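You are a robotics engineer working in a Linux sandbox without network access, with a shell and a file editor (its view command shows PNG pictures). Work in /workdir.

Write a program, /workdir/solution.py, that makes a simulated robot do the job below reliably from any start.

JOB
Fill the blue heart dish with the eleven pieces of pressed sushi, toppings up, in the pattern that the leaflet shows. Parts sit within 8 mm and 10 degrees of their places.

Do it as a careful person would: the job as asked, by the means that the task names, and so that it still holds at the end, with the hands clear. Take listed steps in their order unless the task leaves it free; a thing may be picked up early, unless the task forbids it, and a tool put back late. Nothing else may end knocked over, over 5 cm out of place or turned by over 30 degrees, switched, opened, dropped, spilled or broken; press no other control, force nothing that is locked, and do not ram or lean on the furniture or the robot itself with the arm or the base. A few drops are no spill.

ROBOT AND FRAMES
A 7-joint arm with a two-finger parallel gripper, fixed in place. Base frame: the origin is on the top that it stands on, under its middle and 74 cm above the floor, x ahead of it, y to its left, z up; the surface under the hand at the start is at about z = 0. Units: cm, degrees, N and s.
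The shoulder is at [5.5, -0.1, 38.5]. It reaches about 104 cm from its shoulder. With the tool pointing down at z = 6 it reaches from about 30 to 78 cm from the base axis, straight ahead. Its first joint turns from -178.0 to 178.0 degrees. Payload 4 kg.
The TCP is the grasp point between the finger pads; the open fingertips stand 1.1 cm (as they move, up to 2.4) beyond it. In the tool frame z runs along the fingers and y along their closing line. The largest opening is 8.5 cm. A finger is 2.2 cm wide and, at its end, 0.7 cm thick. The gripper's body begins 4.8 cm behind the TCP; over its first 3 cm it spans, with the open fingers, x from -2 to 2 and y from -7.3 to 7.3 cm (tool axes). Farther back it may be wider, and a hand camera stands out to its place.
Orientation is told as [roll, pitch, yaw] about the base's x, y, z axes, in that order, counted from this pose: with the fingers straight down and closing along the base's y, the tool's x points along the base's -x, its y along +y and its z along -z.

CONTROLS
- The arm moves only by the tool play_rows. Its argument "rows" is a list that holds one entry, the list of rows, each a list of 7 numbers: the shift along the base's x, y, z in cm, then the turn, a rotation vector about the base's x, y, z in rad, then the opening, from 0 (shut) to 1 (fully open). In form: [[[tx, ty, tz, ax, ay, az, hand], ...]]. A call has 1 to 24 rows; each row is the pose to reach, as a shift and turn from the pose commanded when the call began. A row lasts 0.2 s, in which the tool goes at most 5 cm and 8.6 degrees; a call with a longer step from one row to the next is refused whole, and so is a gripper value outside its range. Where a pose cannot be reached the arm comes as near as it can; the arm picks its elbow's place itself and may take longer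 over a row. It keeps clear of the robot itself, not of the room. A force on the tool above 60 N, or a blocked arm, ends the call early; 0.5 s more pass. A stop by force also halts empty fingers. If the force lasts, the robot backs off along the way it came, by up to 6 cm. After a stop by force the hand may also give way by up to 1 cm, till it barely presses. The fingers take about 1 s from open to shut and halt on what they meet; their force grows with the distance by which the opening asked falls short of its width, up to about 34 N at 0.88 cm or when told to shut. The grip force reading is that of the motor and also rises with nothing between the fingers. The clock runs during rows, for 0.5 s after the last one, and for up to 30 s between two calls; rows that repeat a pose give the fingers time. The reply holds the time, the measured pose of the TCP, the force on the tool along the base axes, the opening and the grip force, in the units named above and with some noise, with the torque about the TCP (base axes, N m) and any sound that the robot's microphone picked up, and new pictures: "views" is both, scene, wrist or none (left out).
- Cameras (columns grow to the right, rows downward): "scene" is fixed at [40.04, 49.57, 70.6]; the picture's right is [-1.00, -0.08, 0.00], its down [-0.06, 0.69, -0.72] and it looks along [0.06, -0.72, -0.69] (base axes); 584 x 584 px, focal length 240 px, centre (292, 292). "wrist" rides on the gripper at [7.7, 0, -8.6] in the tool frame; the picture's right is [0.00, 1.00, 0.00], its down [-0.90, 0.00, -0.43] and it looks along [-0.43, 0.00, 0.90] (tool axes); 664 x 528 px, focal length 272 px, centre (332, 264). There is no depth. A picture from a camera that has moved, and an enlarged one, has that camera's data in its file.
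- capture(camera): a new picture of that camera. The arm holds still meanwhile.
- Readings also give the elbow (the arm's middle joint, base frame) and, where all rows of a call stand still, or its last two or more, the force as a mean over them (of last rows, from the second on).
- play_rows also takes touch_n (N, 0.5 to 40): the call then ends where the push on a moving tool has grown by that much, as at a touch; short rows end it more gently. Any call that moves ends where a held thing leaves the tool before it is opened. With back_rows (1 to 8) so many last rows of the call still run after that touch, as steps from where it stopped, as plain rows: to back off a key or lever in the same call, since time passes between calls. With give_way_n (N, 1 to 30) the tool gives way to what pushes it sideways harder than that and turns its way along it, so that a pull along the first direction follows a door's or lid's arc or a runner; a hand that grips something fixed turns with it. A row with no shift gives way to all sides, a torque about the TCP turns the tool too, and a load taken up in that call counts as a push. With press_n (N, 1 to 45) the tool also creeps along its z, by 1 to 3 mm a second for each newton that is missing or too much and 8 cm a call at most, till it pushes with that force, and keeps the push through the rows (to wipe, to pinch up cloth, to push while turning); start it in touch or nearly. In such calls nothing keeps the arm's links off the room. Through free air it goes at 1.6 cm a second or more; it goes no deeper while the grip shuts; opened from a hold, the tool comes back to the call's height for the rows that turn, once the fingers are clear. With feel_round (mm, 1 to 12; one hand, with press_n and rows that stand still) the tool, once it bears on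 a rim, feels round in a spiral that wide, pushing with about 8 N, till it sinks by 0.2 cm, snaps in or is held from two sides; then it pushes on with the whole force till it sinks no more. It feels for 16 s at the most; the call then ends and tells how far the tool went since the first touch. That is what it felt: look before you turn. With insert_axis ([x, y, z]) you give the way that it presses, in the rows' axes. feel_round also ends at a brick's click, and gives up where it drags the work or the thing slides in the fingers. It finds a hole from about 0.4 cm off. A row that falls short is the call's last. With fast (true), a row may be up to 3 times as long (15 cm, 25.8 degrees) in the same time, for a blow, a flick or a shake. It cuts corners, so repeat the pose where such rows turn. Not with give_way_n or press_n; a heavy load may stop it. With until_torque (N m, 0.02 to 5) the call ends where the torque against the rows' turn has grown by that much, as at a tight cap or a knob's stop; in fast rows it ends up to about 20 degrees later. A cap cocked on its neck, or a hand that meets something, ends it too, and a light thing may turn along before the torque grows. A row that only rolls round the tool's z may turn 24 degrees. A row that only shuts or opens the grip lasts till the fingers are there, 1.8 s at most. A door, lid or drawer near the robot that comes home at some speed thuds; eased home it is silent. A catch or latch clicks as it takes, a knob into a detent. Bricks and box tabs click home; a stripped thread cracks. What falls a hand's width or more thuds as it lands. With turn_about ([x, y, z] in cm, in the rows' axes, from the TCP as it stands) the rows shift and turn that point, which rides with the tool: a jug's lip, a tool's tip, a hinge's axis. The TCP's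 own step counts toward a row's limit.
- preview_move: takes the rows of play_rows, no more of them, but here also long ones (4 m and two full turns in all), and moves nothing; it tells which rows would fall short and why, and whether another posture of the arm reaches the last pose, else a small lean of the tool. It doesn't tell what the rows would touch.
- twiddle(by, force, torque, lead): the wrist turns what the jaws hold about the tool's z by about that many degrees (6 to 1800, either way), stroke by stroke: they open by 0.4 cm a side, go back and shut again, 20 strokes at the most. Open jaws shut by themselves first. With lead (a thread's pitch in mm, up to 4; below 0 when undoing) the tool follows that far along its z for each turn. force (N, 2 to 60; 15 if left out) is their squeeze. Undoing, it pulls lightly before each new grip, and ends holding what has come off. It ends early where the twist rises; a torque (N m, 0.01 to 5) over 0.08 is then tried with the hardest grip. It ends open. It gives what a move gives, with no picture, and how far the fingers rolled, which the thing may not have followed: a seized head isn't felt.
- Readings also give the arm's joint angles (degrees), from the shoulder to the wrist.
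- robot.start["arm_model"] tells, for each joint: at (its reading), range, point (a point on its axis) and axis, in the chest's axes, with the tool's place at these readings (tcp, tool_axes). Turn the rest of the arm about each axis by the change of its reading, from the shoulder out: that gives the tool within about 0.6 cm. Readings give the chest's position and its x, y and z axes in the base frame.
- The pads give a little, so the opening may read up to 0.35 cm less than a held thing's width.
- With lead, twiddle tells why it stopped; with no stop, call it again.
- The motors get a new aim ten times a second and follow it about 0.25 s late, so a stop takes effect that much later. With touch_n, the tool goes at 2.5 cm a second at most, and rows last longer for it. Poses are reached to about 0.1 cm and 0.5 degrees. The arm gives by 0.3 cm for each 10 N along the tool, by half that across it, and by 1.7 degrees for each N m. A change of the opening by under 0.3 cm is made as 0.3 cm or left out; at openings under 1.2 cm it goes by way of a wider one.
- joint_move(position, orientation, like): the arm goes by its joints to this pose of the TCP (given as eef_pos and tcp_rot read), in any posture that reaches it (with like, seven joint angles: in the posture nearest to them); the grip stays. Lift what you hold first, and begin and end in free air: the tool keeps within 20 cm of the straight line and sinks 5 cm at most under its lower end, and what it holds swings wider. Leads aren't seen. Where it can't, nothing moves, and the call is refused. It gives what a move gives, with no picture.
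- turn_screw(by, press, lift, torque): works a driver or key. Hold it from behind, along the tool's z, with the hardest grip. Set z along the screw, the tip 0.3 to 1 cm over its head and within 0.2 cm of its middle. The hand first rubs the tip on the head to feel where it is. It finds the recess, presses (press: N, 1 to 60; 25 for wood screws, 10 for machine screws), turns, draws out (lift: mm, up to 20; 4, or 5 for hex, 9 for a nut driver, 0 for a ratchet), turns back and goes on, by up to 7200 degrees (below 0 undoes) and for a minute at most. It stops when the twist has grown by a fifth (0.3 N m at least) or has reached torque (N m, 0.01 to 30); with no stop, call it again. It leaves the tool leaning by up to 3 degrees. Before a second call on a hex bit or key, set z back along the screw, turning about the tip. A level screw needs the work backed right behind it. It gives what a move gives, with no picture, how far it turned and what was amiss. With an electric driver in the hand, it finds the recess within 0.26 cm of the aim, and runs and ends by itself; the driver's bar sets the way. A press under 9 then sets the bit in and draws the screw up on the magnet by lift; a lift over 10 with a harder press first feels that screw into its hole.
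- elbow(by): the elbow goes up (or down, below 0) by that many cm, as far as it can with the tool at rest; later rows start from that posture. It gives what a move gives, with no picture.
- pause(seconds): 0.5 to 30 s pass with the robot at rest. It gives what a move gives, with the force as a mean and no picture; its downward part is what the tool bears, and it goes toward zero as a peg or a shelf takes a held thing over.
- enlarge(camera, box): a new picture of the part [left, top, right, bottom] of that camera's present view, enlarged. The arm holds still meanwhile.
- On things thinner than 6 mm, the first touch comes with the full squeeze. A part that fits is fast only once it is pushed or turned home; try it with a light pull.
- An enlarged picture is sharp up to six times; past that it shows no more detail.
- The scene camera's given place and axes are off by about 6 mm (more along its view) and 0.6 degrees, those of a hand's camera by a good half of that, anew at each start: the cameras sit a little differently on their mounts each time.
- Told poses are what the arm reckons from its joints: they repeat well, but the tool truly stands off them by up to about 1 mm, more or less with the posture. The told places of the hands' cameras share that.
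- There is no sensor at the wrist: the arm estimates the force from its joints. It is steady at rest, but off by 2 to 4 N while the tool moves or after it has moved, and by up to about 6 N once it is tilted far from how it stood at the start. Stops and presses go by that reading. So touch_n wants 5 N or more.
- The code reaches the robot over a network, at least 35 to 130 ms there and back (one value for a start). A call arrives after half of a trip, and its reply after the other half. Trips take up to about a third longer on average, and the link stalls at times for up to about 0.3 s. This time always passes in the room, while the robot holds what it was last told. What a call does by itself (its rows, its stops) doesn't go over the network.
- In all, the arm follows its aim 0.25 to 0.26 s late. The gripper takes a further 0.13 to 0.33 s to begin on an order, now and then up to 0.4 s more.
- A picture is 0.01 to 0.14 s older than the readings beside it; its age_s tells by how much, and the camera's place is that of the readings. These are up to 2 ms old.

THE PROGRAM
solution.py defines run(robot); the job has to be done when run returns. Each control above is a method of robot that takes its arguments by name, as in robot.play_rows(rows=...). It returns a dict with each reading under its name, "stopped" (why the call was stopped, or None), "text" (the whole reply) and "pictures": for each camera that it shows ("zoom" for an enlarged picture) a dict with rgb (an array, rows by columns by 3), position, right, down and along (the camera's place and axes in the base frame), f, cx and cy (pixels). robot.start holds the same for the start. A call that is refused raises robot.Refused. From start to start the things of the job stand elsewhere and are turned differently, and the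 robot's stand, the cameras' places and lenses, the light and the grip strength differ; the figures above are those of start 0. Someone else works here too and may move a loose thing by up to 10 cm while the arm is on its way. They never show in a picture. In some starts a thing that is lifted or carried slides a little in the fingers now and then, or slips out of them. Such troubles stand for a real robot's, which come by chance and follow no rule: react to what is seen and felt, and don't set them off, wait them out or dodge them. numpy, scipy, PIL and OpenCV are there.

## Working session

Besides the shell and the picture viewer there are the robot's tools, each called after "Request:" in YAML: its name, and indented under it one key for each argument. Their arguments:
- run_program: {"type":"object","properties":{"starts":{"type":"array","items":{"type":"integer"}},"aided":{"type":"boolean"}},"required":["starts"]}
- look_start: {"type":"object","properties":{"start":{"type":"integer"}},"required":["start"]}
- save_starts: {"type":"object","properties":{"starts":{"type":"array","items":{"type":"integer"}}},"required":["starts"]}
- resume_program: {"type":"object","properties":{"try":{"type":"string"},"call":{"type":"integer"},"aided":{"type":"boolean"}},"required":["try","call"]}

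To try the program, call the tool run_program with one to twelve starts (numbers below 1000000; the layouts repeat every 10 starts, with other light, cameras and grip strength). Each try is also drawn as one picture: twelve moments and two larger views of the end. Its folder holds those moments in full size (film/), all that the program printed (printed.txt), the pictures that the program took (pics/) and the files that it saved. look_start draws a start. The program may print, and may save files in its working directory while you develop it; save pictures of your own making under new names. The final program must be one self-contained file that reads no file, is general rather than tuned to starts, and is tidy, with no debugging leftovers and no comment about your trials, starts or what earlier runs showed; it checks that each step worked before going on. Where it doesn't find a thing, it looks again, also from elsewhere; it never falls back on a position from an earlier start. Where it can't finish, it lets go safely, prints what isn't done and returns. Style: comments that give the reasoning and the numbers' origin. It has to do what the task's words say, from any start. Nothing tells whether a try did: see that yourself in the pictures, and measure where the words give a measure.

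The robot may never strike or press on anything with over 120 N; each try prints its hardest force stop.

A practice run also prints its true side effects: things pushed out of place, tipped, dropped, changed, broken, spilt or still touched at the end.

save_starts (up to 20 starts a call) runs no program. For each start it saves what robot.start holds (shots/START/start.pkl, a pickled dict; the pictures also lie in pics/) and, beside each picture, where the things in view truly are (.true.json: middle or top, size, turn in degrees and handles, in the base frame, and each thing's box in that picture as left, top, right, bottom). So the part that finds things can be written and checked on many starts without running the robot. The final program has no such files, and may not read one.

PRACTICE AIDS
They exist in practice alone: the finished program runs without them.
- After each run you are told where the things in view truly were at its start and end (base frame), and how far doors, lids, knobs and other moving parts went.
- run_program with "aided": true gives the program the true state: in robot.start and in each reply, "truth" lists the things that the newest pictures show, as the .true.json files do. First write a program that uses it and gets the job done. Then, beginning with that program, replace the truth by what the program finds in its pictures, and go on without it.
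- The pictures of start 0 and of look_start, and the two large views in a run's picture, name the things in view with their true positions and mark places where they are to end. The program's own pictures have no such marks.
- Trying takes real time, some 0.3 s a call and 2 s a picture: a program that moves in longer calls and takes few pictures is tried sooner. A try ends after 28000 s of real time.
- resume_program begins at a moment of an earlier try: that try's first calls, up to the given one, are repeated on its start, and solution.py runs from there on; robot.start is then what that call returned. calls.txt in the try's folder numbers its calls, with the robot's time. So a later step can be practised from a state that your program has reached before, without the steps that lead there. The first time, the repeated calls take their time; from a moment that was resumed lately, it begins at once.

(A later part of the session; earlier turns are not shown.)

View /workdir/runs/002_start0/film.png

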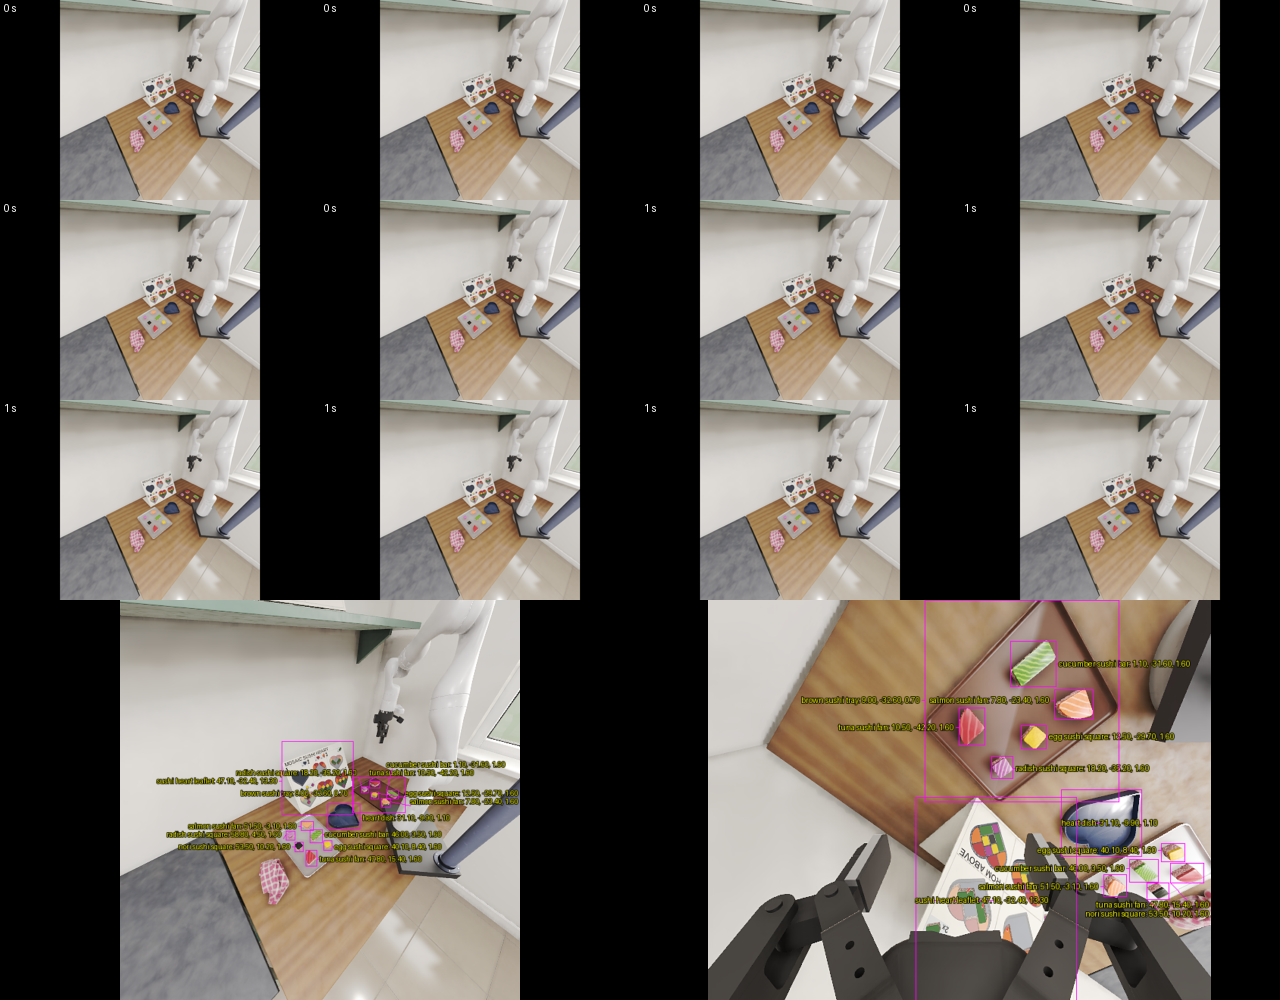

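View /workdir/runs/002_start0/pics/001_zoom.png

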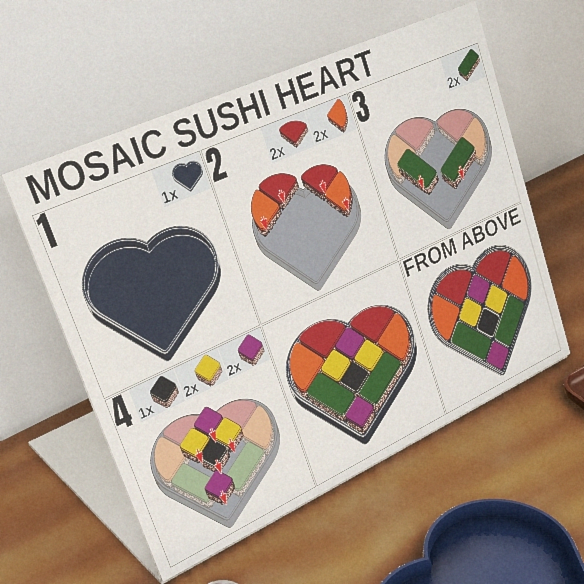

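View /workdir/runs/002_start0/pics/003_zoom.png

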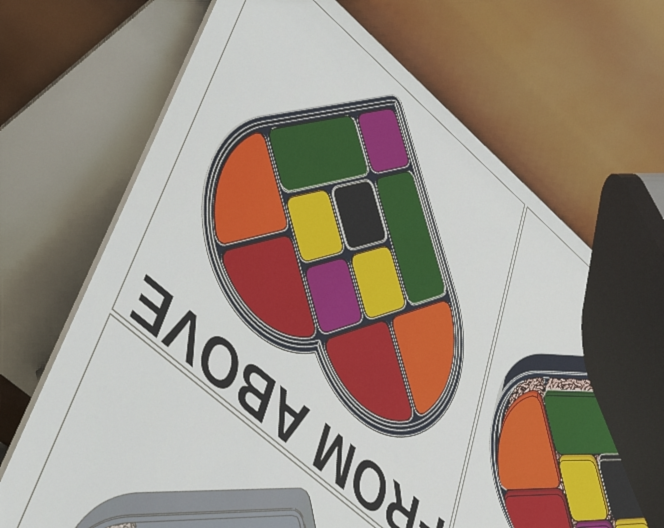

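View /workdir/runs/002_start0/pics/004_zoom.png

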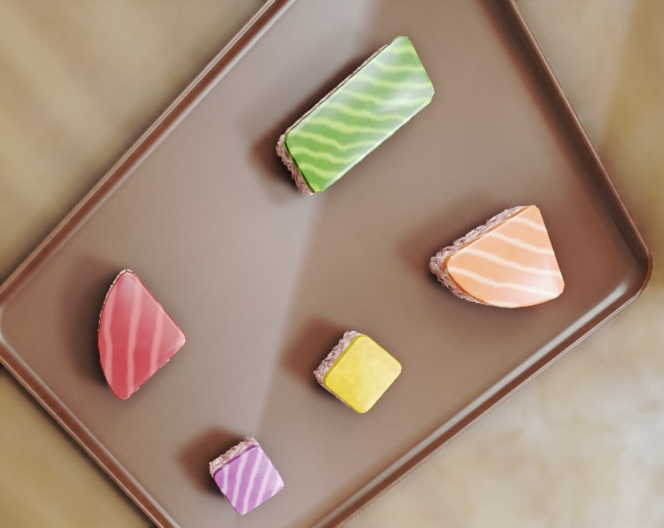

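View /workdir/runs/002_start0/pics/005_zoom.png

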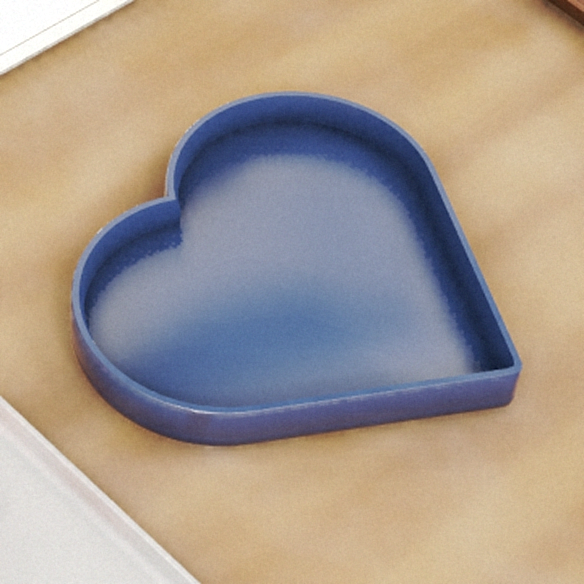

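```bash
cd /workdir; python3 -c "
import pickle, numpy as np, cv2
ws=[]
for s in range(20):
    d=pickle.load(open(f'shots/{s}/start.pkl','rb'))
    if s<10: print(s,d['eef_pos'],d['joint angles'],d['elbow'],d['chest position'])
    ws.append(cv2.resize(d['pictures']['wrist']['rgb'],(332,264),interpolation=cv2.INTER_AREA))
cv2.imwrite('m0.png',np.vstack([np.hstack(ws[i:i+5]) for i in range(0,20,5)])[...,::-1])
"
cat > solution.py <<'E'
import numpy as np
from scipy.spatial.transform import Rotation as Ro
R0=np.diag([-1.,1,-1])
def rot(r): return Ro.from_euler('xyz',r['tcp_rot'],degrees=True).as_matrix()@R0
def tool(yaw,lean=0,az=0):
    ax=np.array([-np.sin(np.radians(az)),np.cos(np.radians(az)),0])
    return Ro.from_rotvec(ax*np.radians(lean)).as_matrix()@Ro.from_euler('z',yaw,degrees=True).as_matrix()@R0
def run(robot):
    r=robot.start
    def go(p,R,g,views='none'):
        nonlocal r
        p0=np.array(r['eef_pos']);d=np.array(p)-p0;w=Ro.from_matrix(R@rot(r).T).as_rotvec()
        n=int(max(np.linalg.norm(d)/4,np.degrees(np.linalg.norm(w))/8))+1
        rows=[[*(d*k/n),*(w*k/n),g] for k in range(1,n+1)]
        r=robot.play_rows(rows=[rows],views=views)
        print(r['text'].replace('\n',' | '))
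    def prev(p,R):
        p0=np.array(r['eef_pos']);d=np.array(p)-p0;w=Ro.from_matrix(R@rot(r).T).as_rotvec()
        q=robot.preview_move(rows=[[[*d,*w,1]]])
        return q
    go([30,-25,30],tool(45),1,'wrist')
    go([28,-22,25],tool(120),1,'wrist')
    go([22,-22,10],tool(120),1,'both')
    q=prev([13.6,-16.1,4],tool(115)); print(q)
    for lean in [0,5,10,14,18,22]:
        print(lean,prev([13.6,-16.1,4],tool(115,lean,-65))['text'])
    for rad in [22,23,24,25,26]:
        print(rad,prev([6+rad*np.cos(-1.13),rad*np.sin(-1.13),4],tool(115))['text'])
    for yaw in [25,70,160,205]:
        print('yaw',yaw,prev([13.6,-16.1,4],tool(yaw,15,-65))['text'])
E
```

```text
0 [14.3, -43.62, 32.16] [-76.8, 22.9, 3.7, 93.9, -1.5, 63.4, -99.0] [9.18, -16.09, 77.19] [-0.02, -0.02, 38.49]
1 [32.13, -41.6, 29.15] [-55.9, 30.4, 3.2, 87.4, -1.8, 62.2, -120.4] [17.51, -17.98, 74.8] [0.0, 0.02, 38.49]
2 [40.27, -29.97, 25.76] [-35.8, 28.6, 8.2, 98.0, -4.9, 53.6, -133.9] [22.08, -12.29, 75.4] [0.01, -0.0, 38.47]
3 [43.98, -33.44, 24.87] [-36.8, 35.1, 7.6, 88.0, -5.2, 57.2, -134.2] [25.08, -14.99, 72.91] [0.01, -0.01, 38.48]
4 [46.01, 0.89, 34.29] [-46.0, 36.3, -76.5, 98.2, 36.5, 75.4, 142.0] [22.2, -18.31, 72.8] [0.0, 0.01, 38.48]
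5 [52.92, -12.44, 32.81] [14.9, 33.2, 49.3, 86.2, -25.8, 72.5, -142.4] [28.8, 5.3, 73.4] [0.0, -0.01, 38.49]
6 [39.28, -32.31, 29.78] [-42.2, 26.6, 3.1, 92.7, -1.6, 60.7, -134.3] [19.6, -13.1, 76.11] [-0.02, 0.01, 38.47]
7 [29.53, -36.51, 26.69] [-55.2, 25.6, 3.0, 101.1, -1.6, 53.3, -121.3] [15.92, -15.2, 76.4] [0.01, 0.01, 38.49]
8 [51.78, 16.51, 27.01] [-5.2, 38.0, -41.4, 89.2, 27.2, 63.2, 137.4] [31.41, -3.0, 71.89] [0.0, -0.01, 38.47]
9 [38.75, -28.15, 24.52] [-34.6, 27.2, 8.8, 103.5, -5.2, 49.7, -134.2] [21.61, -11.39, 75.91] [-0.02, -0.01, 38.47]
```

Request:
run_program:
  starts: [1]

```text
start 1: the program ran to its end; ended at 8 s after 19 calls; force stops 0; side effects: none; picture: runs/003_start1/film.png
truly, at the start (base frame, cm): heart dish middle [34.6, 1.5, 1.1], turned -138.0 degrees; salmon sushi fan middle [57.3, 5.2, 1.6], turned -126.0 degrees; salmon sushi fan middle [13.6, -16.1, 1.6], turned -49.0 degrees; tuna sushi fan middle [19.0, -34.3, 1.6], turned -129.0 degrees; tuna sushi fan middle [53.8, 23.8, 1.6], turned -41.0 degrees; cucumber sushi bar middle [51.9, 11.9, 1.6], turned -132.0 degrees; cucumber sushi bar middle [8.1, -25.2, 1.6], turned -43.0 degrees; radish sushi square middle [64.6, 12.7, 1.6], turned -128.0 degrees; radish sushi square middle [25.6, -26.3, 1.6], turned -135.0 degrees; egg sushi square middle [46.0, 16.9, 1.6], turned -146.0 degrees; egg sushi square middle [19.2, -21.7, 1.6], turned -117.0 degrees; nori sushi square middle [59.4, 18.5, 1.6], turned -133.0 degrees; brown sushi tray middle [16.1, -25.0, 0.7], turned -129.0 degrees; sushi heart leaflet middle [57.8, -20.7, 13.3], turned -135.0 degrees
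truly, at the end (base frame, cm): heart dish middle [34.6, 1.5, 1.1], turned -138.0 degrees; salmon sushi fan middle [57.3, 5.2, 1.6], turned -126.0 degrees; salmon sushi fan middle [13.6, -16.1, 1.6], turned -49.0 degrees; tuna sushi fan middle [19.0, -34.3, 1.6], turned -129.0 degrees; tuna sushi fan middle [53.8, 23.8, 1.6], turned -41.0 degrees; cucumber sushi bar middle [51.9, 11.9, 1.6], turned -132.0 degrees; cucumber sushi bar middle [8.1, -25.2, 1.6], turned -43.0 degrees; radish sushi square middle [64.6, 12.7, 1.6], turned -128.0 degrees; radish sushi square middle [25.6, -26.3, 1.6], turned -135.0 degrees; egg sushi square middle [46.0, 16.9, 1.6], turned -146.0 degrees; egg sushi square middle [19.2, -21.7, 1.6], turned -117.0 degrees; nori sushi square middle [59.4, 18.5, 1.6], turned -133.0 degrees; brown sushi tray middle [16.1, -25.0, 0.7], turned -129.0 degrees; sushi heart leaflet middle [57.8, -20.7, 13.3], turned -135.0 degrees
| joint angles: [-63.5, 15.6, -21.9, 123.4, 8.3, 42.4, -24.1] | elbow: [10.4, -10.21, 79.09] | joints allow a turn about the tool's z of: [250.0, -280.0] | chest position: [0.0, 0.02, 38.49] | chest axes: [[1.0, 0.0, 0.0], [0.0, 1.0, 0.0], [0.0, 0.0, 1.0]]
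t: 6.1 | eef_pos: [21.97, -21.93, 9.97] | tcp_rot: [-0.1, 0.0, 120.0] | wrist_force: [0.6, -1.6, 0.0] | torque: [0.04, 0.2, -0.05] | finger_gap: 8.53 | grasp_force: 0.0 | joint angles: [-56.7, 36.7, -3.3, 139.6, 26.0, 4.2, -31.9] | elbow: [19.3, -21.31, 72.31] | joints allow a turn about the tool's z of: [250.0, -260.0] | chest position: [0.0, 0.02, 38.49] | chest axes: [[1.0, 0.0, 0.0], [0.0, 1.0, 0.0], [0.0, 0.0, 1.0]]
{'stopped': None, 'text': 'would fall short: row 1 (row 1: joint 4 at its end (1 is at the shoulder); short by 7.0 cm and 3.0 degrees; no clear posture reaches the last pose from here; it does with the tool turned by [5.0, 14.0, 0.0] degrees about the base axes)', 'would fall short': 'row 1 (row 1: joint 4 at its end (1 is at the shoulder); short by 7.0 cm and 3.0 degrees; no clear posture reaches the last pose from here; it does with the tool turned by [5.0, 14.0, 0.0] degrees about the base axes)', 'pictures': {}}
0 would fall short: row 1 (row 1: joint 4 at its end (1 is at the shoulder); short by 7.0 cm and 3.0 degrees; no clear posture reaches the last pose from here; it does with the tool turned by [5.0, 14.0, 0.0] degrees about the base axes)
5 would fall short: row 1 (row 1: joint 4 at its end (1 is at the shoulder); short by 5.0 cm and 2.0 degrees; no clear posture reaches the last pose from here; it does with the tool turned by [5.0, 14.0, 1.0] degrees about the base axes)
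10 every row is in reach
14 every row is in reach
18 every row is in reach
22 every row is in reach
22 would fall short: row 1 (row 1: joint 4 at its end (1 is at the shoulder); short by 2.2 cm and 1.0 degrees; no clear posture reaches the last pose from here; it does with the tool turned by [6.0, -14.0, 0.0] degrees about the base axes)
23 every row is in reach
24 every row is in reach
25 every row is in reach
26 every row is in reach
yaw 25 would fall short: row 1 (row 1: the arm would meet the robot's body; short by 3.0 cm and 24.0 degrees; no clear posture reaches the last pose from here)
yaw 70 every row is in reach
yaw 160 every row is in reach
yaw 205 would fall short: row 1 (row 1: the arm would meet the robot's body; short by 1.6 cm and 12.0 degrees; no clear posture reaches the last pose from here)
```

View /workdir/m0.png

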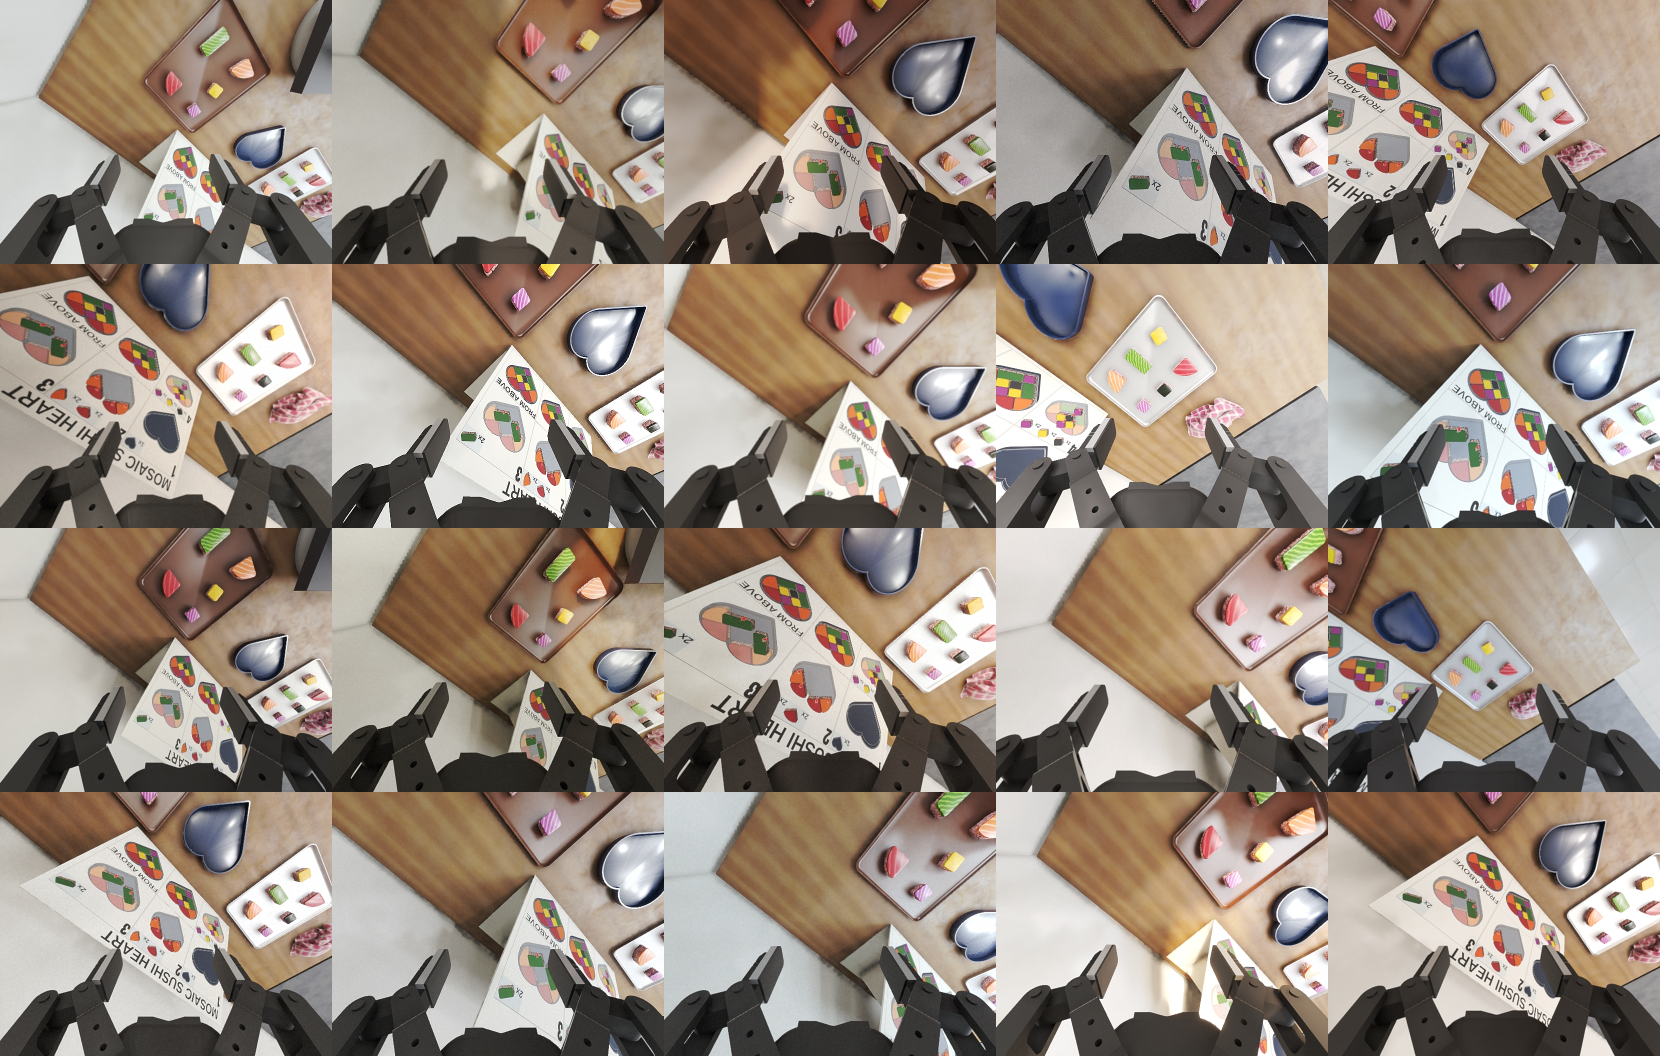

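```bash
cd /workdir; head -2 runs/003_start1/printed.txt; ls runs/003_start1/pics; cat > mont.py <<'E'
import sys,cv2,numpy as np
def mont(files,out,cols=2,w=664,h=528):
    ims=[]
    for f in files:
        im=cv2.imread(f) if isinstance(f,str) else f
        s=min(w/im.shape[1],h/im.shape[0])
        im=cv2.resize(im,None,fx=s,fy=s,interpolation=cv2.INTER_AREA if s<1 else cv2.INTER_CUBIC)
        c=np.zeros((h,w,3),np.uint8);c[:im.shape[0],:im.shape[1]]=im[:h,:w]
        if isinstance(f,str): cv2.putText(c,f.split('/')[-1][:-4],(3,14),0,.5,(0,255,255),1)
        ims.append(c)
    while len(ims)%cols: ims.append(np.zeros((h,w,3),np.uint8))
    cv2.imwrite(out,np.vstack([np.hstack(ims[i:i+cols]) for i in range(0,len(ims),cols)]))
if __name__=='__main__':
    cols=int(sys.argv[1]);w=int(sys.argv[2]);mont(sys.argv[3:],'m.png',cols,w,int(w*528/664))
E
python3 mont.py 2 664 runs/003_start1/pics/00[123]*.png
```

```text
t: 1.9 | eef_pos: [29.96, -24.97, 30.04] | tcp_rot: [-0.1, 0.0, 45.1] | wrist_force: [0.2, -2.3, -1.1] | torque: [0.19, -0.01, 0.06] | finger_gap: 8.53 | grasp_force: 0.1 | joint angles: [-52.5, 12.9, -7.3, 113.4, 2.0, 53.7, -90.7] | elbow: [11.2, -7.69, 79.5] | joints allow a turn about the tool's z of: [90.0, -340.0] | chest position: [0.0, 0.02, 38.49] | chest axes: [[1.0, 0.0, 0.0], [0.0, 1.0, 0.0], [0.0, 0.0, 1.0]]
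t: 4.5 | eef_pos: [28.03, -22.07, 24.98] | tcp_rot: [-0.1, -0.1, 119.8] | wrist_force: [-0.4, 0.3, -0.4] | torque: [0.07, 0.01, 0.02] | finger_gap: 8.53 | grasp_force: 0.0 | joint angles: [-63.5, 15.6, -21.9, 123.4, 8.3, 42.4, -24.1] | elbow: [10.4, -10.21, 79.09] | joints allow a turn about the tool's z of: [250.0, -280.0] | chest position: [0.0, 0.02, 38.49] | chest axes: [[1.0, 0.0, 0.0], [0.0, 1.0, 0.0], [0.0, 0.0, 1.0]]
000_scene.json
000_scene.png
000_wrist.json
000_wrist.png
001_wrist.json
001_wrist.png
002_wrist.json
002_wrist.png
003_scene.json
003_scene.png
003_wrist.json
003_wrist.png
```

View /workdir/m.png

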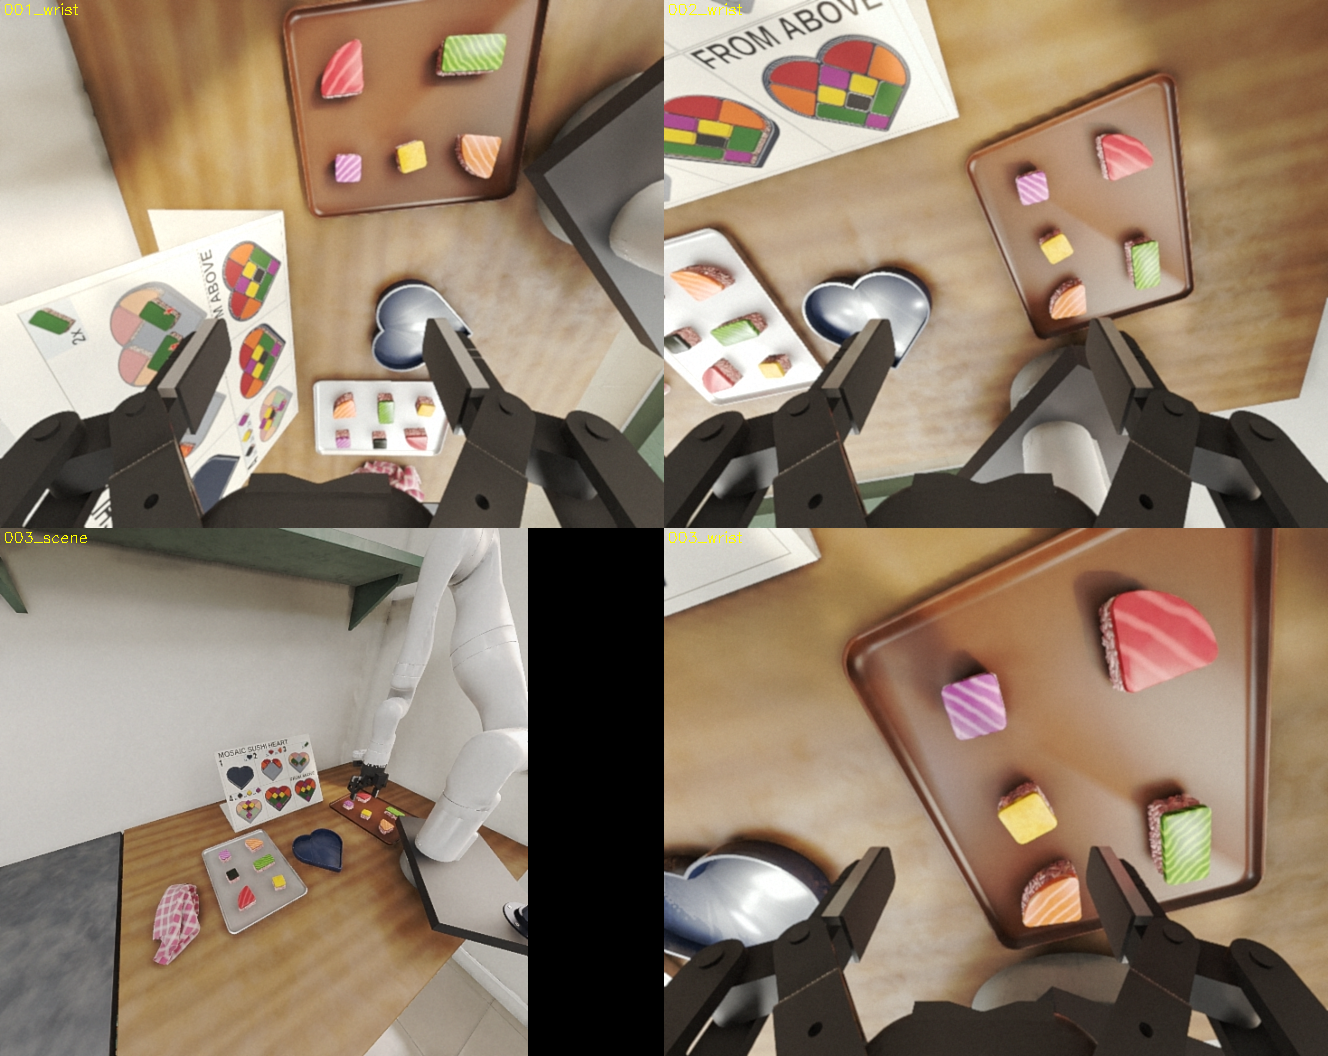

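```bash
cd /workdir; cat > solution.py <<'E'
import numpy as np
from scipy.spatial.transform import Rotation as Ro
R0=np.diag([-1.,1,-1])
def rot(r): return Ro.from_euler('xyz',r['tcp_rot'],degrees=True).as_matrix()@R0
def tool(yaw,lean=0,az=0):
    ax=np.array([-np.sin(np.radians(az)),np.cos(np.radians(az)),0])
    return Ro.from_rotvec(ax*np.radians(lean)).as_matrix()@Ro.from_euler('z',yaw,degrees=True).as_matrix()@R0
def run(robot):
    r=robot.start
    def go(p,R,g,views='none',hold=0,say=False,**kw):
        nonlocal r
        p0=np.array(r['eef_pos']);d=np.array(p)-p0;w=Ro.from_matrix(R@rot(r).T).as_rotvec()
        n=int(max(np.linalg.norm(d)/4,np.degrees(np.linalg.norm(w))/8))+1
        rows=[[*(d*k/n),*(w*k/n),g/8.5] for k in range(1,n+1)]
        rows+=[rows[-1]]*hold
        r=robot.play_rows(rows=[rows],views=views,**kw)
        if say: print(g,r['t'],r['eef_pos'],r['tcp_rot'],r['wrist_force'],r['finger_gap'],r['grasp_force'],r['stopped'])
    go([30,-25,30],tool(45),8.5)
    go([36,0,20],tool(170),8.5)
    for (x,y,yaw),gs in [((46.0,16.9,-146),[3.1]),((59.4,18.5,-133),[2.95]),((64.6,12.7,-128),[2.7]),((51.9,11.9,-132),[2.0])]:
        R=tool(yaw)
        go([x,y,9],R,4.5,say=True)
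        go([x,y,4.1],R,4.5,say=True)
        go([x,y,4.1],R,3.6,say=True)
        for g in gs: go([x,y,4.1],R,g,say=True,hold=3)
        go([x,y,7.1],R,g,'wrist',say=True)
        go([x,y,4.15],R,g,say=True)
        go([x,y,4.15],R,4.5,say=True,hold=2)
        go([x,y,9],R,4.5,'wrist')
    # fingertip height on the bare table
    for g in [3.1,4.6]:
        go([40,32,9],tool(200),g)
        go([40,32,3.2],tool(200),g,say=True,hold=2)
        for z in [2.6,2.4,2.3,2.2,2.1,2.0,1.9]:
            go([40,32,z],tool(200),g,say=True,hold=2)
    print(r['text'])
    go([40,32,9],tool(200),g)
E
```

```text
(no output)
```

Request:
run_program:
  starts: [1]

```text
start 1: the program ran to its end; ended at 70 s after 53 calls; force stops 0; side effects: none; picture: runs/004_start1/film.png
truly, at the start (base frame, cm): heart dish middle [34.6, 1.5, 1.1], turned -138.0 degrees; salmon sushi fan middle [57.3, 5.2, 1.6], turned -126.0 degrees; salmon sushi fan middle [13.6, -16.1, 1.6], turned -49.0 degrees; tuna sushi fan middle [19.0, -34.3, 1.6], turned -129.0 degrees; tuna sushi fan middle [53.8, 23.8, 1.6], turned -41.0 degrees; cucumber sushi bar middle [51.9, 11.9, 1.6], turned -132.0 degrees; cucumber sushi bar middle [8.1, -25.2, 1.6], turned -43.0 degrees; radish sushi square middle [64.6, 12.7, 1.6], turned -128.0 degrees; radish sushi square middle [25.6, -26.3, 1.6], turned -135.0 degrees; egg sushi square middle [46.0, 16.9, 1.6], turned -146.0 degrees; egg sushi square middle [19.2, -21.7, 1.6], turned -117.0 degrees; nori sushi square middle [59.4, 18.5, 1.6], turned -133.0 degrees; brown sushi tray middle [16.1, -25.0, 0.7], turned -129.0 degrees; sushi heart leaflet middle [57.8, -20.7, 13.3], turned -135.0 degrees
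truly, at the end (base frame, cm): heart dish middle [34.6, 1.5, 1.1], turned -138.0 degrees; salmon sushi fan middle [57.3, 5.2, 1.6], turned -126.0 degrees; salmon sushi fan middle [13.6, -16.1, 1.6], turned -49.0 degrees; tuna sushi fan middle [19.0, -34.3, 1.6], turned -129.0 degrees; tuna sushi fan middle [53.8, 23.8, 1.6], turned -41.0 degrees; cucumber sushi bar middle [51.9, 11.9, 1.6], turned -132.0 degrees; cucumber sushi bar middle [8.1, -25.2, 1.6], turned -43.0 degrees; radish sushi square middle [64.7, 12.7, 1.6], turned -128.0 degrees; egg sushi square middle [45.9, 16.9, 1.6], turned -146.0 degrees; egg sushi square middle [19.2, -21.7, 1.6], turned -117.0 degrees; nori sushi square middle [59.4, 18.5, 1.6], turned -133.0 degrees; steel sushi tray middle [55.3, 14.8, 0.7], turned -136.0 degrees; napkin middle [68.4, 31.4, 2.3], its own corners [[67.9, 29.7, 0.1], [76.0, 26.1, 0.2], [65.6, 36.9, 5.3], [64.8, 41.1, 0.1]], 15% lying open
.0] 2.77 2.5 stopped in row 1: the held thing left the tool; the commanded pose is now the measured one
4.5 32.4 [64.66, 12.68, 4.1] [-0.1, 0.0, -127.9] [0.8, -1.2, 1.3] 4.57 0.0 None
4.5 34.9 [51.96, 11.91, 9.05] [0.1, 0.0, -132.0] [-0.4, 0.4, 0.4] 4.57 0.0 None
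4.5 35.9 [51.85, 11.97, 4.09] [0.0, -0.1, -131.9] [0.4, 0.2, 0.8] 4.57 0.0 None
3.6 37.2 [51.99, 11.88, 4.11] [0.0, -0.1, -132.4] [-0.6, 1.1, -1.3] 3.64 0.1 None
2.0 39.0 [51.9, 11.85, 4.18] [0.0, -0.1, -131.9] [-0.4, 1.3, 1.0] 2.3 9.0 None
2.0 39.8 [51.89, 11.95, 6.99] [0.2, 0.4, -131.9] [-0.3, -0.1, -0.2] 2.3 9.2 None
2.0 40.6 [51.88, 11.89, 4.17] [-0.1, -0.1, -132.0] [0.7, -0.9, 0.1] 2.3 9.0 None
4.5 41.8 [51.87, 11.89, 4.16] [-0.1, -0.2, -131.9] [-0.1, -1.3, -0.5] 4.46 0.1 None
3.1 47.5 [39.95, 32.11, 3.24] [0.1, 0.3, -160.2] [1.2, -0.9, 0.5] 3.1 0.1 None
3.1 48.7 [39.98, 31.95, 2.57] [0.1, -0.2, -159.7] [2.2, 0.4, 1.6] 3.1 0.1 None
3.1 49.9 [39.95, 32.04, 2.38] [-0.4, -0.2, -160.2] [1.0, 1.2, 1.7] 3.1 0.1 None
3.1 51.8 [40.08, 32.01, 2.35] [0.1, 0.3, -160.3] [1.3, 0.6, 4.4] 3.1 0.1 None
3.1 53.0 [40.02, 32.02, 2.33] [0.0, 0.0, -159.8] [0.9, -0.5, 8.5] 3.1 0.1 None
3.1 54.1 [40.02, 32.03, 2.32] [0.1, 0.0, -159.8] [0.0, -1.4, 12.5] 3.13 0.9 None
3.1 55.3 [40.01, 32.04, 2.32] [0.1, 0.0, -159.8] [-1.6, -1.5, 18.6] 3.17 1.3 None
3.1 57.5 [40.04, 32.09, 2.34] [0.0, -0.1, -160.1] [-2.8, -2.7, 23.1] 3.13 2.1 None
4.6 60.8 [40.01, 32.02, 3.34] [-0.2, 0.0, -160.1] [-0.6, -1.7, 0.5] 4.61 0.1 None
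4.6 62.0 [40.01, 32.02, 2.59] [-0.2, 0.0, -160.1] [0.2, 0.5, 1.1] 4.61 0.1 None
4.6 63.1 [40.02, 32.03, 2.46] [0.3, 0.0, -160.1] [-0.8, -0.7, -0.2] 4.61 0.0 None
4.6 64.3 [40.07, 31.98, 2.25] [-0.1, 0.1, -159.7] [-0.4, -0.7, 0.1] 4.61 0.0 None
4.6 65.5 [39.94, 31.96, 2.24] [-0.1, 0.1, -160.2] [0.2, -0.1, -0.6] 4.61 0.1 None
4.6 66.7 [39.94, 32.04, 2.16] [-0.1, 0.1, -160.2] [-0.9, -0.3, 1.9] 4.57 0.1 None
4.6 67.9 [39.98, 32.03, 2.14] [-0.1, 0.0, -159.8] [-3.0, -1.1, 6.4] 4.61 0.9 None
4.6 69.0 [39.98, 32.06, 2.14] [0.1, -0.1, -159.7] [-3.6, -1.6, 10.9] 4.64 1.1 None
t: 69.0
eef_pos: [39.98, 32.06, 2.14]
tcp_rot: [0.1, -0.1, -159.7]
wrist_force: [-3.6, -1.6, 10.9]
mean force: [-3.62, -1.64, 10.9]
torque: [0.1, 0.02, -0.08]
finger_gap: 4.64
grasp_force: 1.1
joint angles: [27.3, 59.5, -24.9, 101.1, 46.2, 30.3, -62.2]
elbow: [38.39, 16.0, 60.11]
joints allow a turn about the tool's z of: [210.0, -260.0]
chest position: [0.0, 0.02, 38.49]
chest axes: [[1.0, 0.0, 0.0001], [0.0, 1.0, 0.0001], [-0.0001, -0.0001, 1.0]]
```

```bash
cd /workdir; head -24 runs/004_start1/printed.txt;python3 mont.py 3 600 runs/004_start1/pics/00[1-9]*.png runs/004_start1/pics/0[1-9]*.png
```

```text
4.5 7.8 [45.97, 16.86, 8.99] [0.0, -0.3, -145.8] [-1.2, -1.4, -1.4] 4.54 0.0 None
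4.5 8.8 [46.01, 16.95, 4.08] [0.1, 0.0, -146.4] [-0.4, 0.8, -0.4] 4.54 0.1 None
3.6 10.0 [46.02, 16.83, 4.1] [0.1, 0.1, -145.9] [-0.4, 0.2, 0.0] 3.64 0.0 None
3.1 11.4 [46.01, 16.95, 4.1] [0.1, 0.1, -145.9] [-0.3, 0.3, -0.8] 3.13 0.0 None
3.1 12.2 [46.02, 16.8, 7.17] [-0.5, -0.2, -145.9] [0.7, -3.2, 0.5] 3.13 0.0 None
3.1 13.1 [45.89, 16.94, 4.12] [0.1, 0.0, -146.4] [-1.6, -0.5, 0.5] 3.13 0.0 None
4.5 14.3 [46.05, 16.88, 4.1] [0.1, 0.1, -145.9] [-1.9, -0.1, -1.4] 4.54 0.0 None
4.5 16.7 [59.43, 18.48, 8.83] [-0.4, -0.4, -133.0] [-1.1, -0.6, -0.4] 4.54 0.0 None
4.5 17.7 [59.39, 18.46, 4.21] [0.0, 0.1, -133.1] [0.9, -0.9, 0.5] 4.54 0.1 None
3.6 19.0 [59.31, 18.53, 4.07] [0.2, 0.5, -133.1] [1.3, -1.6, 0.1] 3.64 0.0 None
2.95 20.3 [59.46, 18.51, 4.12] [0.1, -0.3, -132.7] [0.6, -0.5, -0.6] 2.95 0.8 None
2.95 21.1 [59.37, 18.47, 7.07] [0.2, -0.3, -133.1] [1.2, -1.0, 0.2] 2.95 1.3 None
2.95 22.1 [59.4, 18.51, 4.13] [-0.3, -0.1, -133.2] [0.0, 0.5, -0.8] 2.95 0.8 None
4.5 23.7 [59.4, 18.52, 4.21] [0.0, 0.4, -132.7] [-0.4, -0.6, 1.1] 4.46 0.1 None
4.5 25.7 [64.6, 12.72, 8.96] [-0.5, -0.1, -127.8] [0.9, 2.4, 1.6] 4.46 0.2 None
4.5 26.7 [64.71, 12.69, 4.14] [0.4, -0.1, -128.4] [-1.9, 0.1, 0.6] 4.46 0.0 None
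3.6 28.0 [64.55, 12.65, 4.11] [0.0, 0.2, -127.9] [-1.1, -0.8, -0.6] 3.56 0.0 None
2.7 29.3 [64.56, 12.65, 4.14] [0.0, 0.2, -127.9] [-1.2, -1.2, 0.5] 2.77 2.0 None
2.7 30.1 [64.56, 12.78, 7.04] [0.3, -0.3, -127.9] [-0.3, -0.1, 0.6] 2.77 2.4 None
2.7 31.2 [64.65, 12.68, 4.08] [-0.1, 0.0, -127.9] [0.8, -1.2, 1.0] 2.77 2.5 stopped in row 1: the held thing left the tool; the commanded pose is now the measured one
4.5 32.4 [64.66, 12.68, 4.1] [-0.1, 0.0, -127.9] [0.8, -1.2, 1.3] 4.57 0.0 None
4.5 34.9 [51.96, 11.91, 9.05] [0.1, 0.0, -132.0] [-0.4, 0.4, 0.4] 4.57 0.0 None
4.5 35.9 [51.85, 11.97, 4.09] [0.0, -0.1, -131.9] [0.4, 0.2, 0.8] 4.57 0.0 None
3.6 37.2 [51.99, 11.88, 4.11] [0.0, -0.1, -132.4] [-0.6, 1.1, -1.3] 3.64 0.1 None
```

View /workdir/m.png

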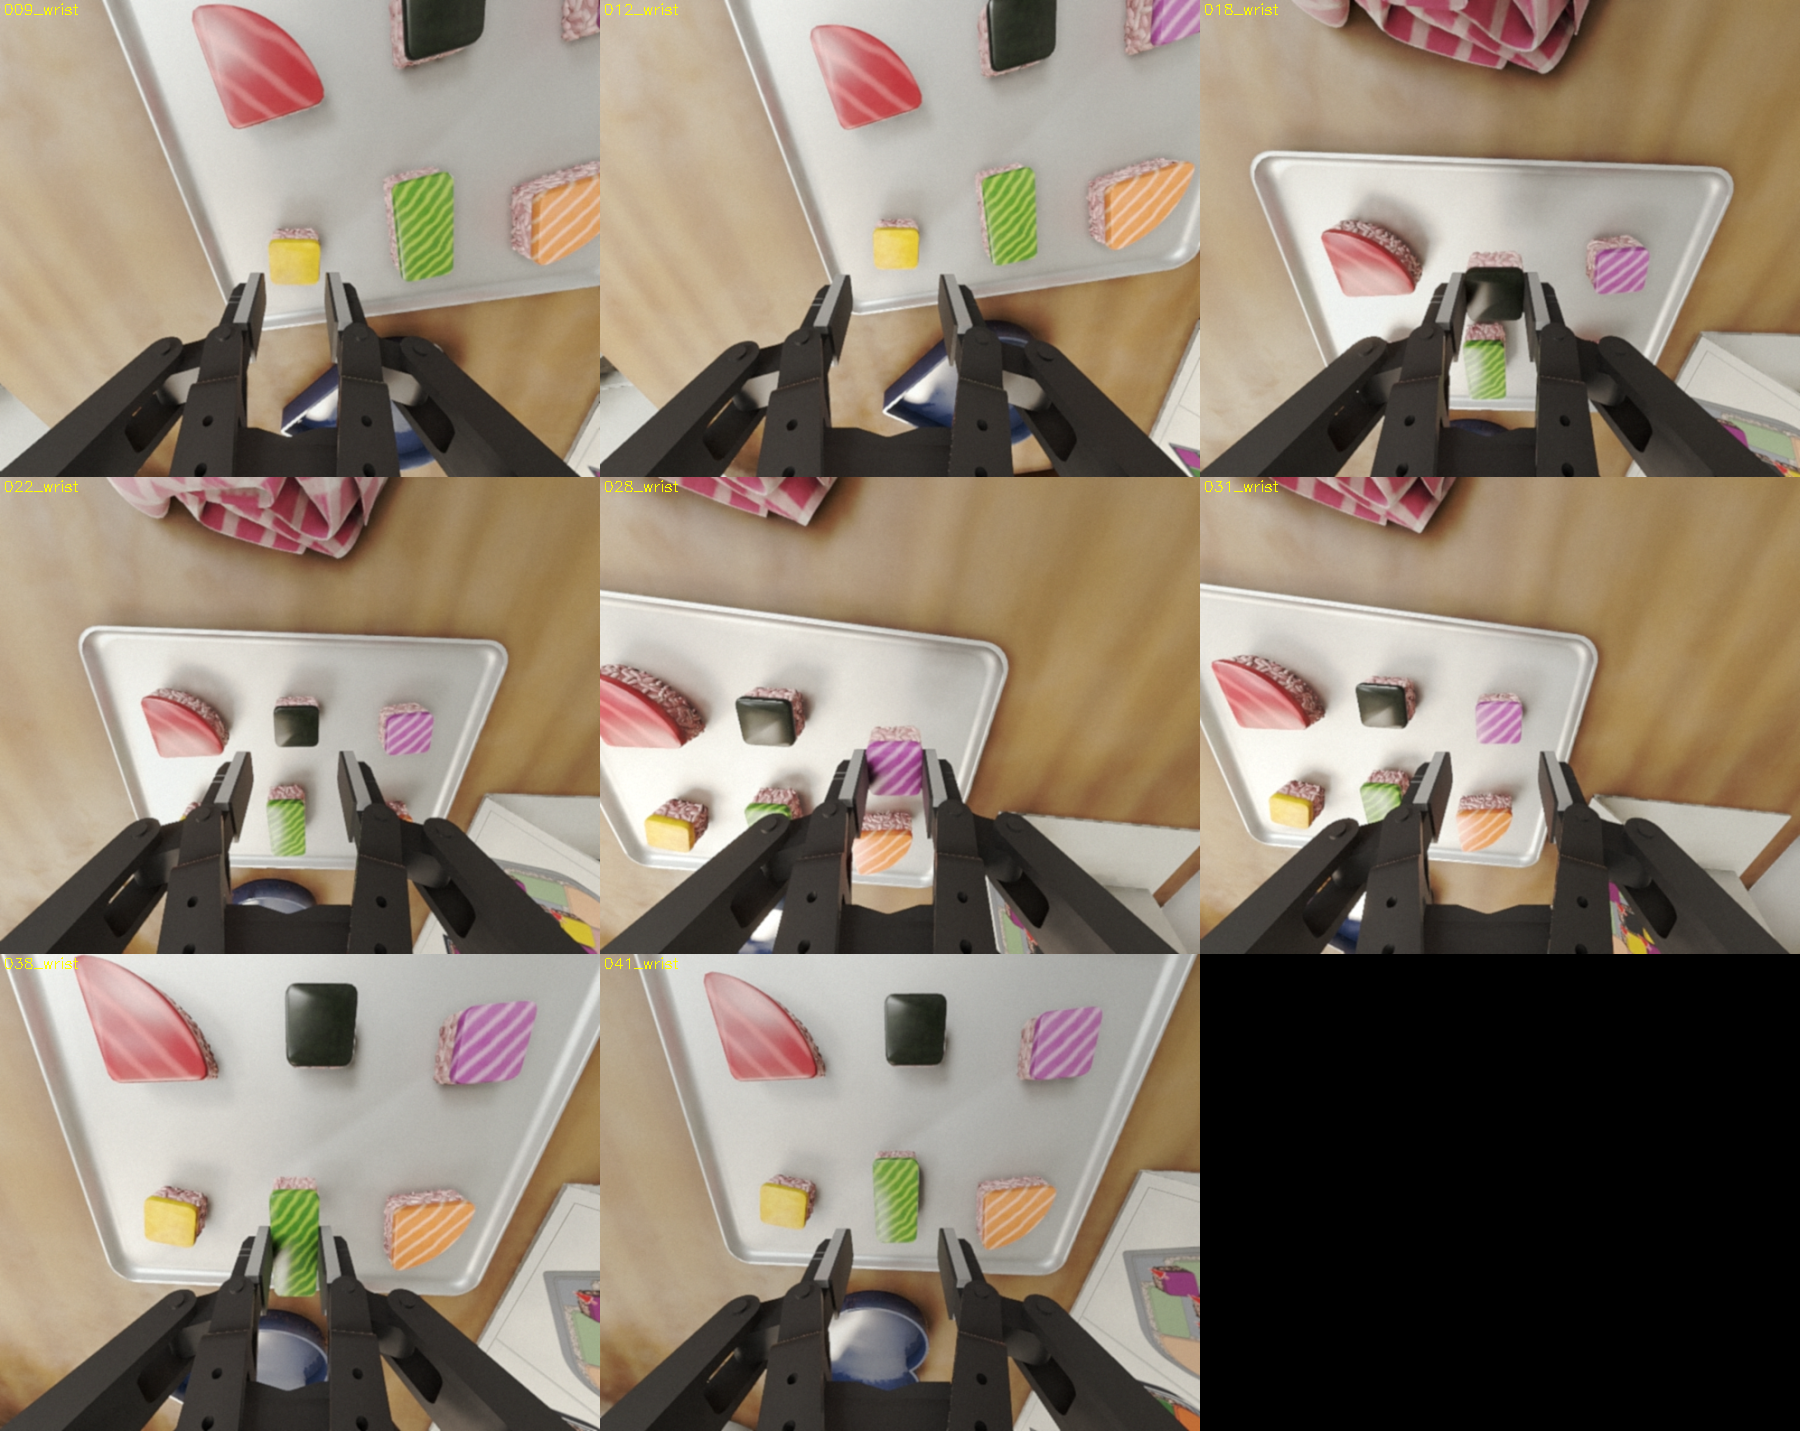

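```bash
cd /workdir; cat > devlib.py <<'E'
import numpy as np
from scipy.spatial.transform import Rotation as Ro
R0=np.diag([-1.,1,-1])
def rot(r): return Ro.from_euler('xyz',r['tcp_rot'],degrees=True).as_matrix()@R0
def tool(yaw,lean=0,az=0):
    ax=np.array([-np.sin(np.radians(az)),np.cos(np.radians(az)),0])
    return Ro.from_rotvec(ax*np.radians(lean)).as_matrix()@Ro.from_euler('z',yaw,degrees=True).as_matrix()@R0
class A:
    def __init__(s,robot):
        s.robot=robot;s.r=robot.start;s.p=np.array(s.r['eef_pos']);s.R=rot(s.r);s.g=8.5
    def go(s,p=None,R=None,g=None,views='none',hold=0,say=False,v=4,**kw):
        p=s.p if p is None else np.array(p,float);R=s.R if R is None else R;g=s.g if g is None else g
        d=p-s.p;w=Ro.from_matrix(R@s.R.T).as_rotvec()
        n=int(max(np.linalg.norm(d)/v,np.degrees(np.linalg.norm(w))/8))+1
        rows=[[*(d*k/n),*(w*k/n),g/8.5] for k in range(1,n+1)]
        rows+=[rows[-1]]*hold
        r=s.r=s.robot.play_rows(rows=[rows],views=views,**kw)
        s.p,s.R,s.g=p,R,g
        if say or r['stopped']: print(g,r['t'],np.round(np.array(r['eef_pos'])-p,2),np.round(np.degrees(Ro.from_matrix(rot(r)@R.T).as_rotvec()),1),r['wrist_force'],r['finger_gap'],r['grasp_force'],r['stopped'])
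        if r['stopped']: s.p=np.array(r['eef_pos']);s.R=rot(r)
        return r
    def zoom(s,P,half):
        C=np.array(s.r['eef_pos'])+rot(s.r)@[7.7,0,-8.6];q=rot(s.r).T@(np.array(P)-C)
        z=q@[-.43,0,.903];u=332+272.4*q[1]/z;v=264+272.4*(q@[-.903,0,-.43])/z;h=272.4*half/z
        return s.robot.enlarge(camera='wrist',box=[int(max(0,u-h*1.257)),int(max(0,v-h)),int(min(664,u+h*1.257)),int(min(528,v+h))])
    def over(s,P,yaw,z,off=7.7,**kw):
        R=tool(yaw);p=np.array([P[0],P[1],z])-R[:,0]*off
        return s.go(p,R,**kw)
E
cat devlib.py > solution.py; cat >> solution.py <<'E'
def run(robot):
    a=A(robot)
    a.go([30,-25,30],tool(45))
    a.go([36,0,20],tool(170),say=True)
    for i in range(3): a.go(say=True)
    a.go(hold=8,say=True)
    for d in [.05,.05,.05,.05,-.05,-.05,-.1,.2]: a.go(a.p+[d,0,0],say=True)
    for v in [4,1,.5]:
        for i in range(2):
            a.go(a.p+[0,0,-5],v=v,say=True); a.go(a.p+[0,0,5],v=v,say=True)
    D=[34.6,1.5,2]
    for yaw,z in [(170,14),(90,14),(260,14),(200,8)]:
        a.over(D,yaw,z,off=5,views='wrist'); a.zoom(D,10)
    for P,yaw in [([53.8,23.8,2.7],-131),([51.9,11.9,2.7],-132),([46,16.9,2.7],-146),([59.4,18.5,2.7],-133)]:
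        a.over(P,yaw,6.5,off=7.7); a.zoom(P,3.6)
    P=[46,16.9,2.0]
    a.go([46,16.9,9],tool(-146),4.5)
    for z in [4.1,3.1]:
        a.go([46,16.9,z],g=4.5);a.zoom(P,2.6)
        for g in [3.3,2.9,2.5,2.1]:
            a.go(g=g,hold=2,say=True)
        a.zoom(P,2.6)
        a.go(g=4.5,hold=2)
    a.go(g=0,hold=6,say=True);a.zoom(P,2.6)
    a.go(g=4.5,hold=3);a.go([46,16.9,9]);a.zoom(P,2.6)
E
```

```text
(no output)
```

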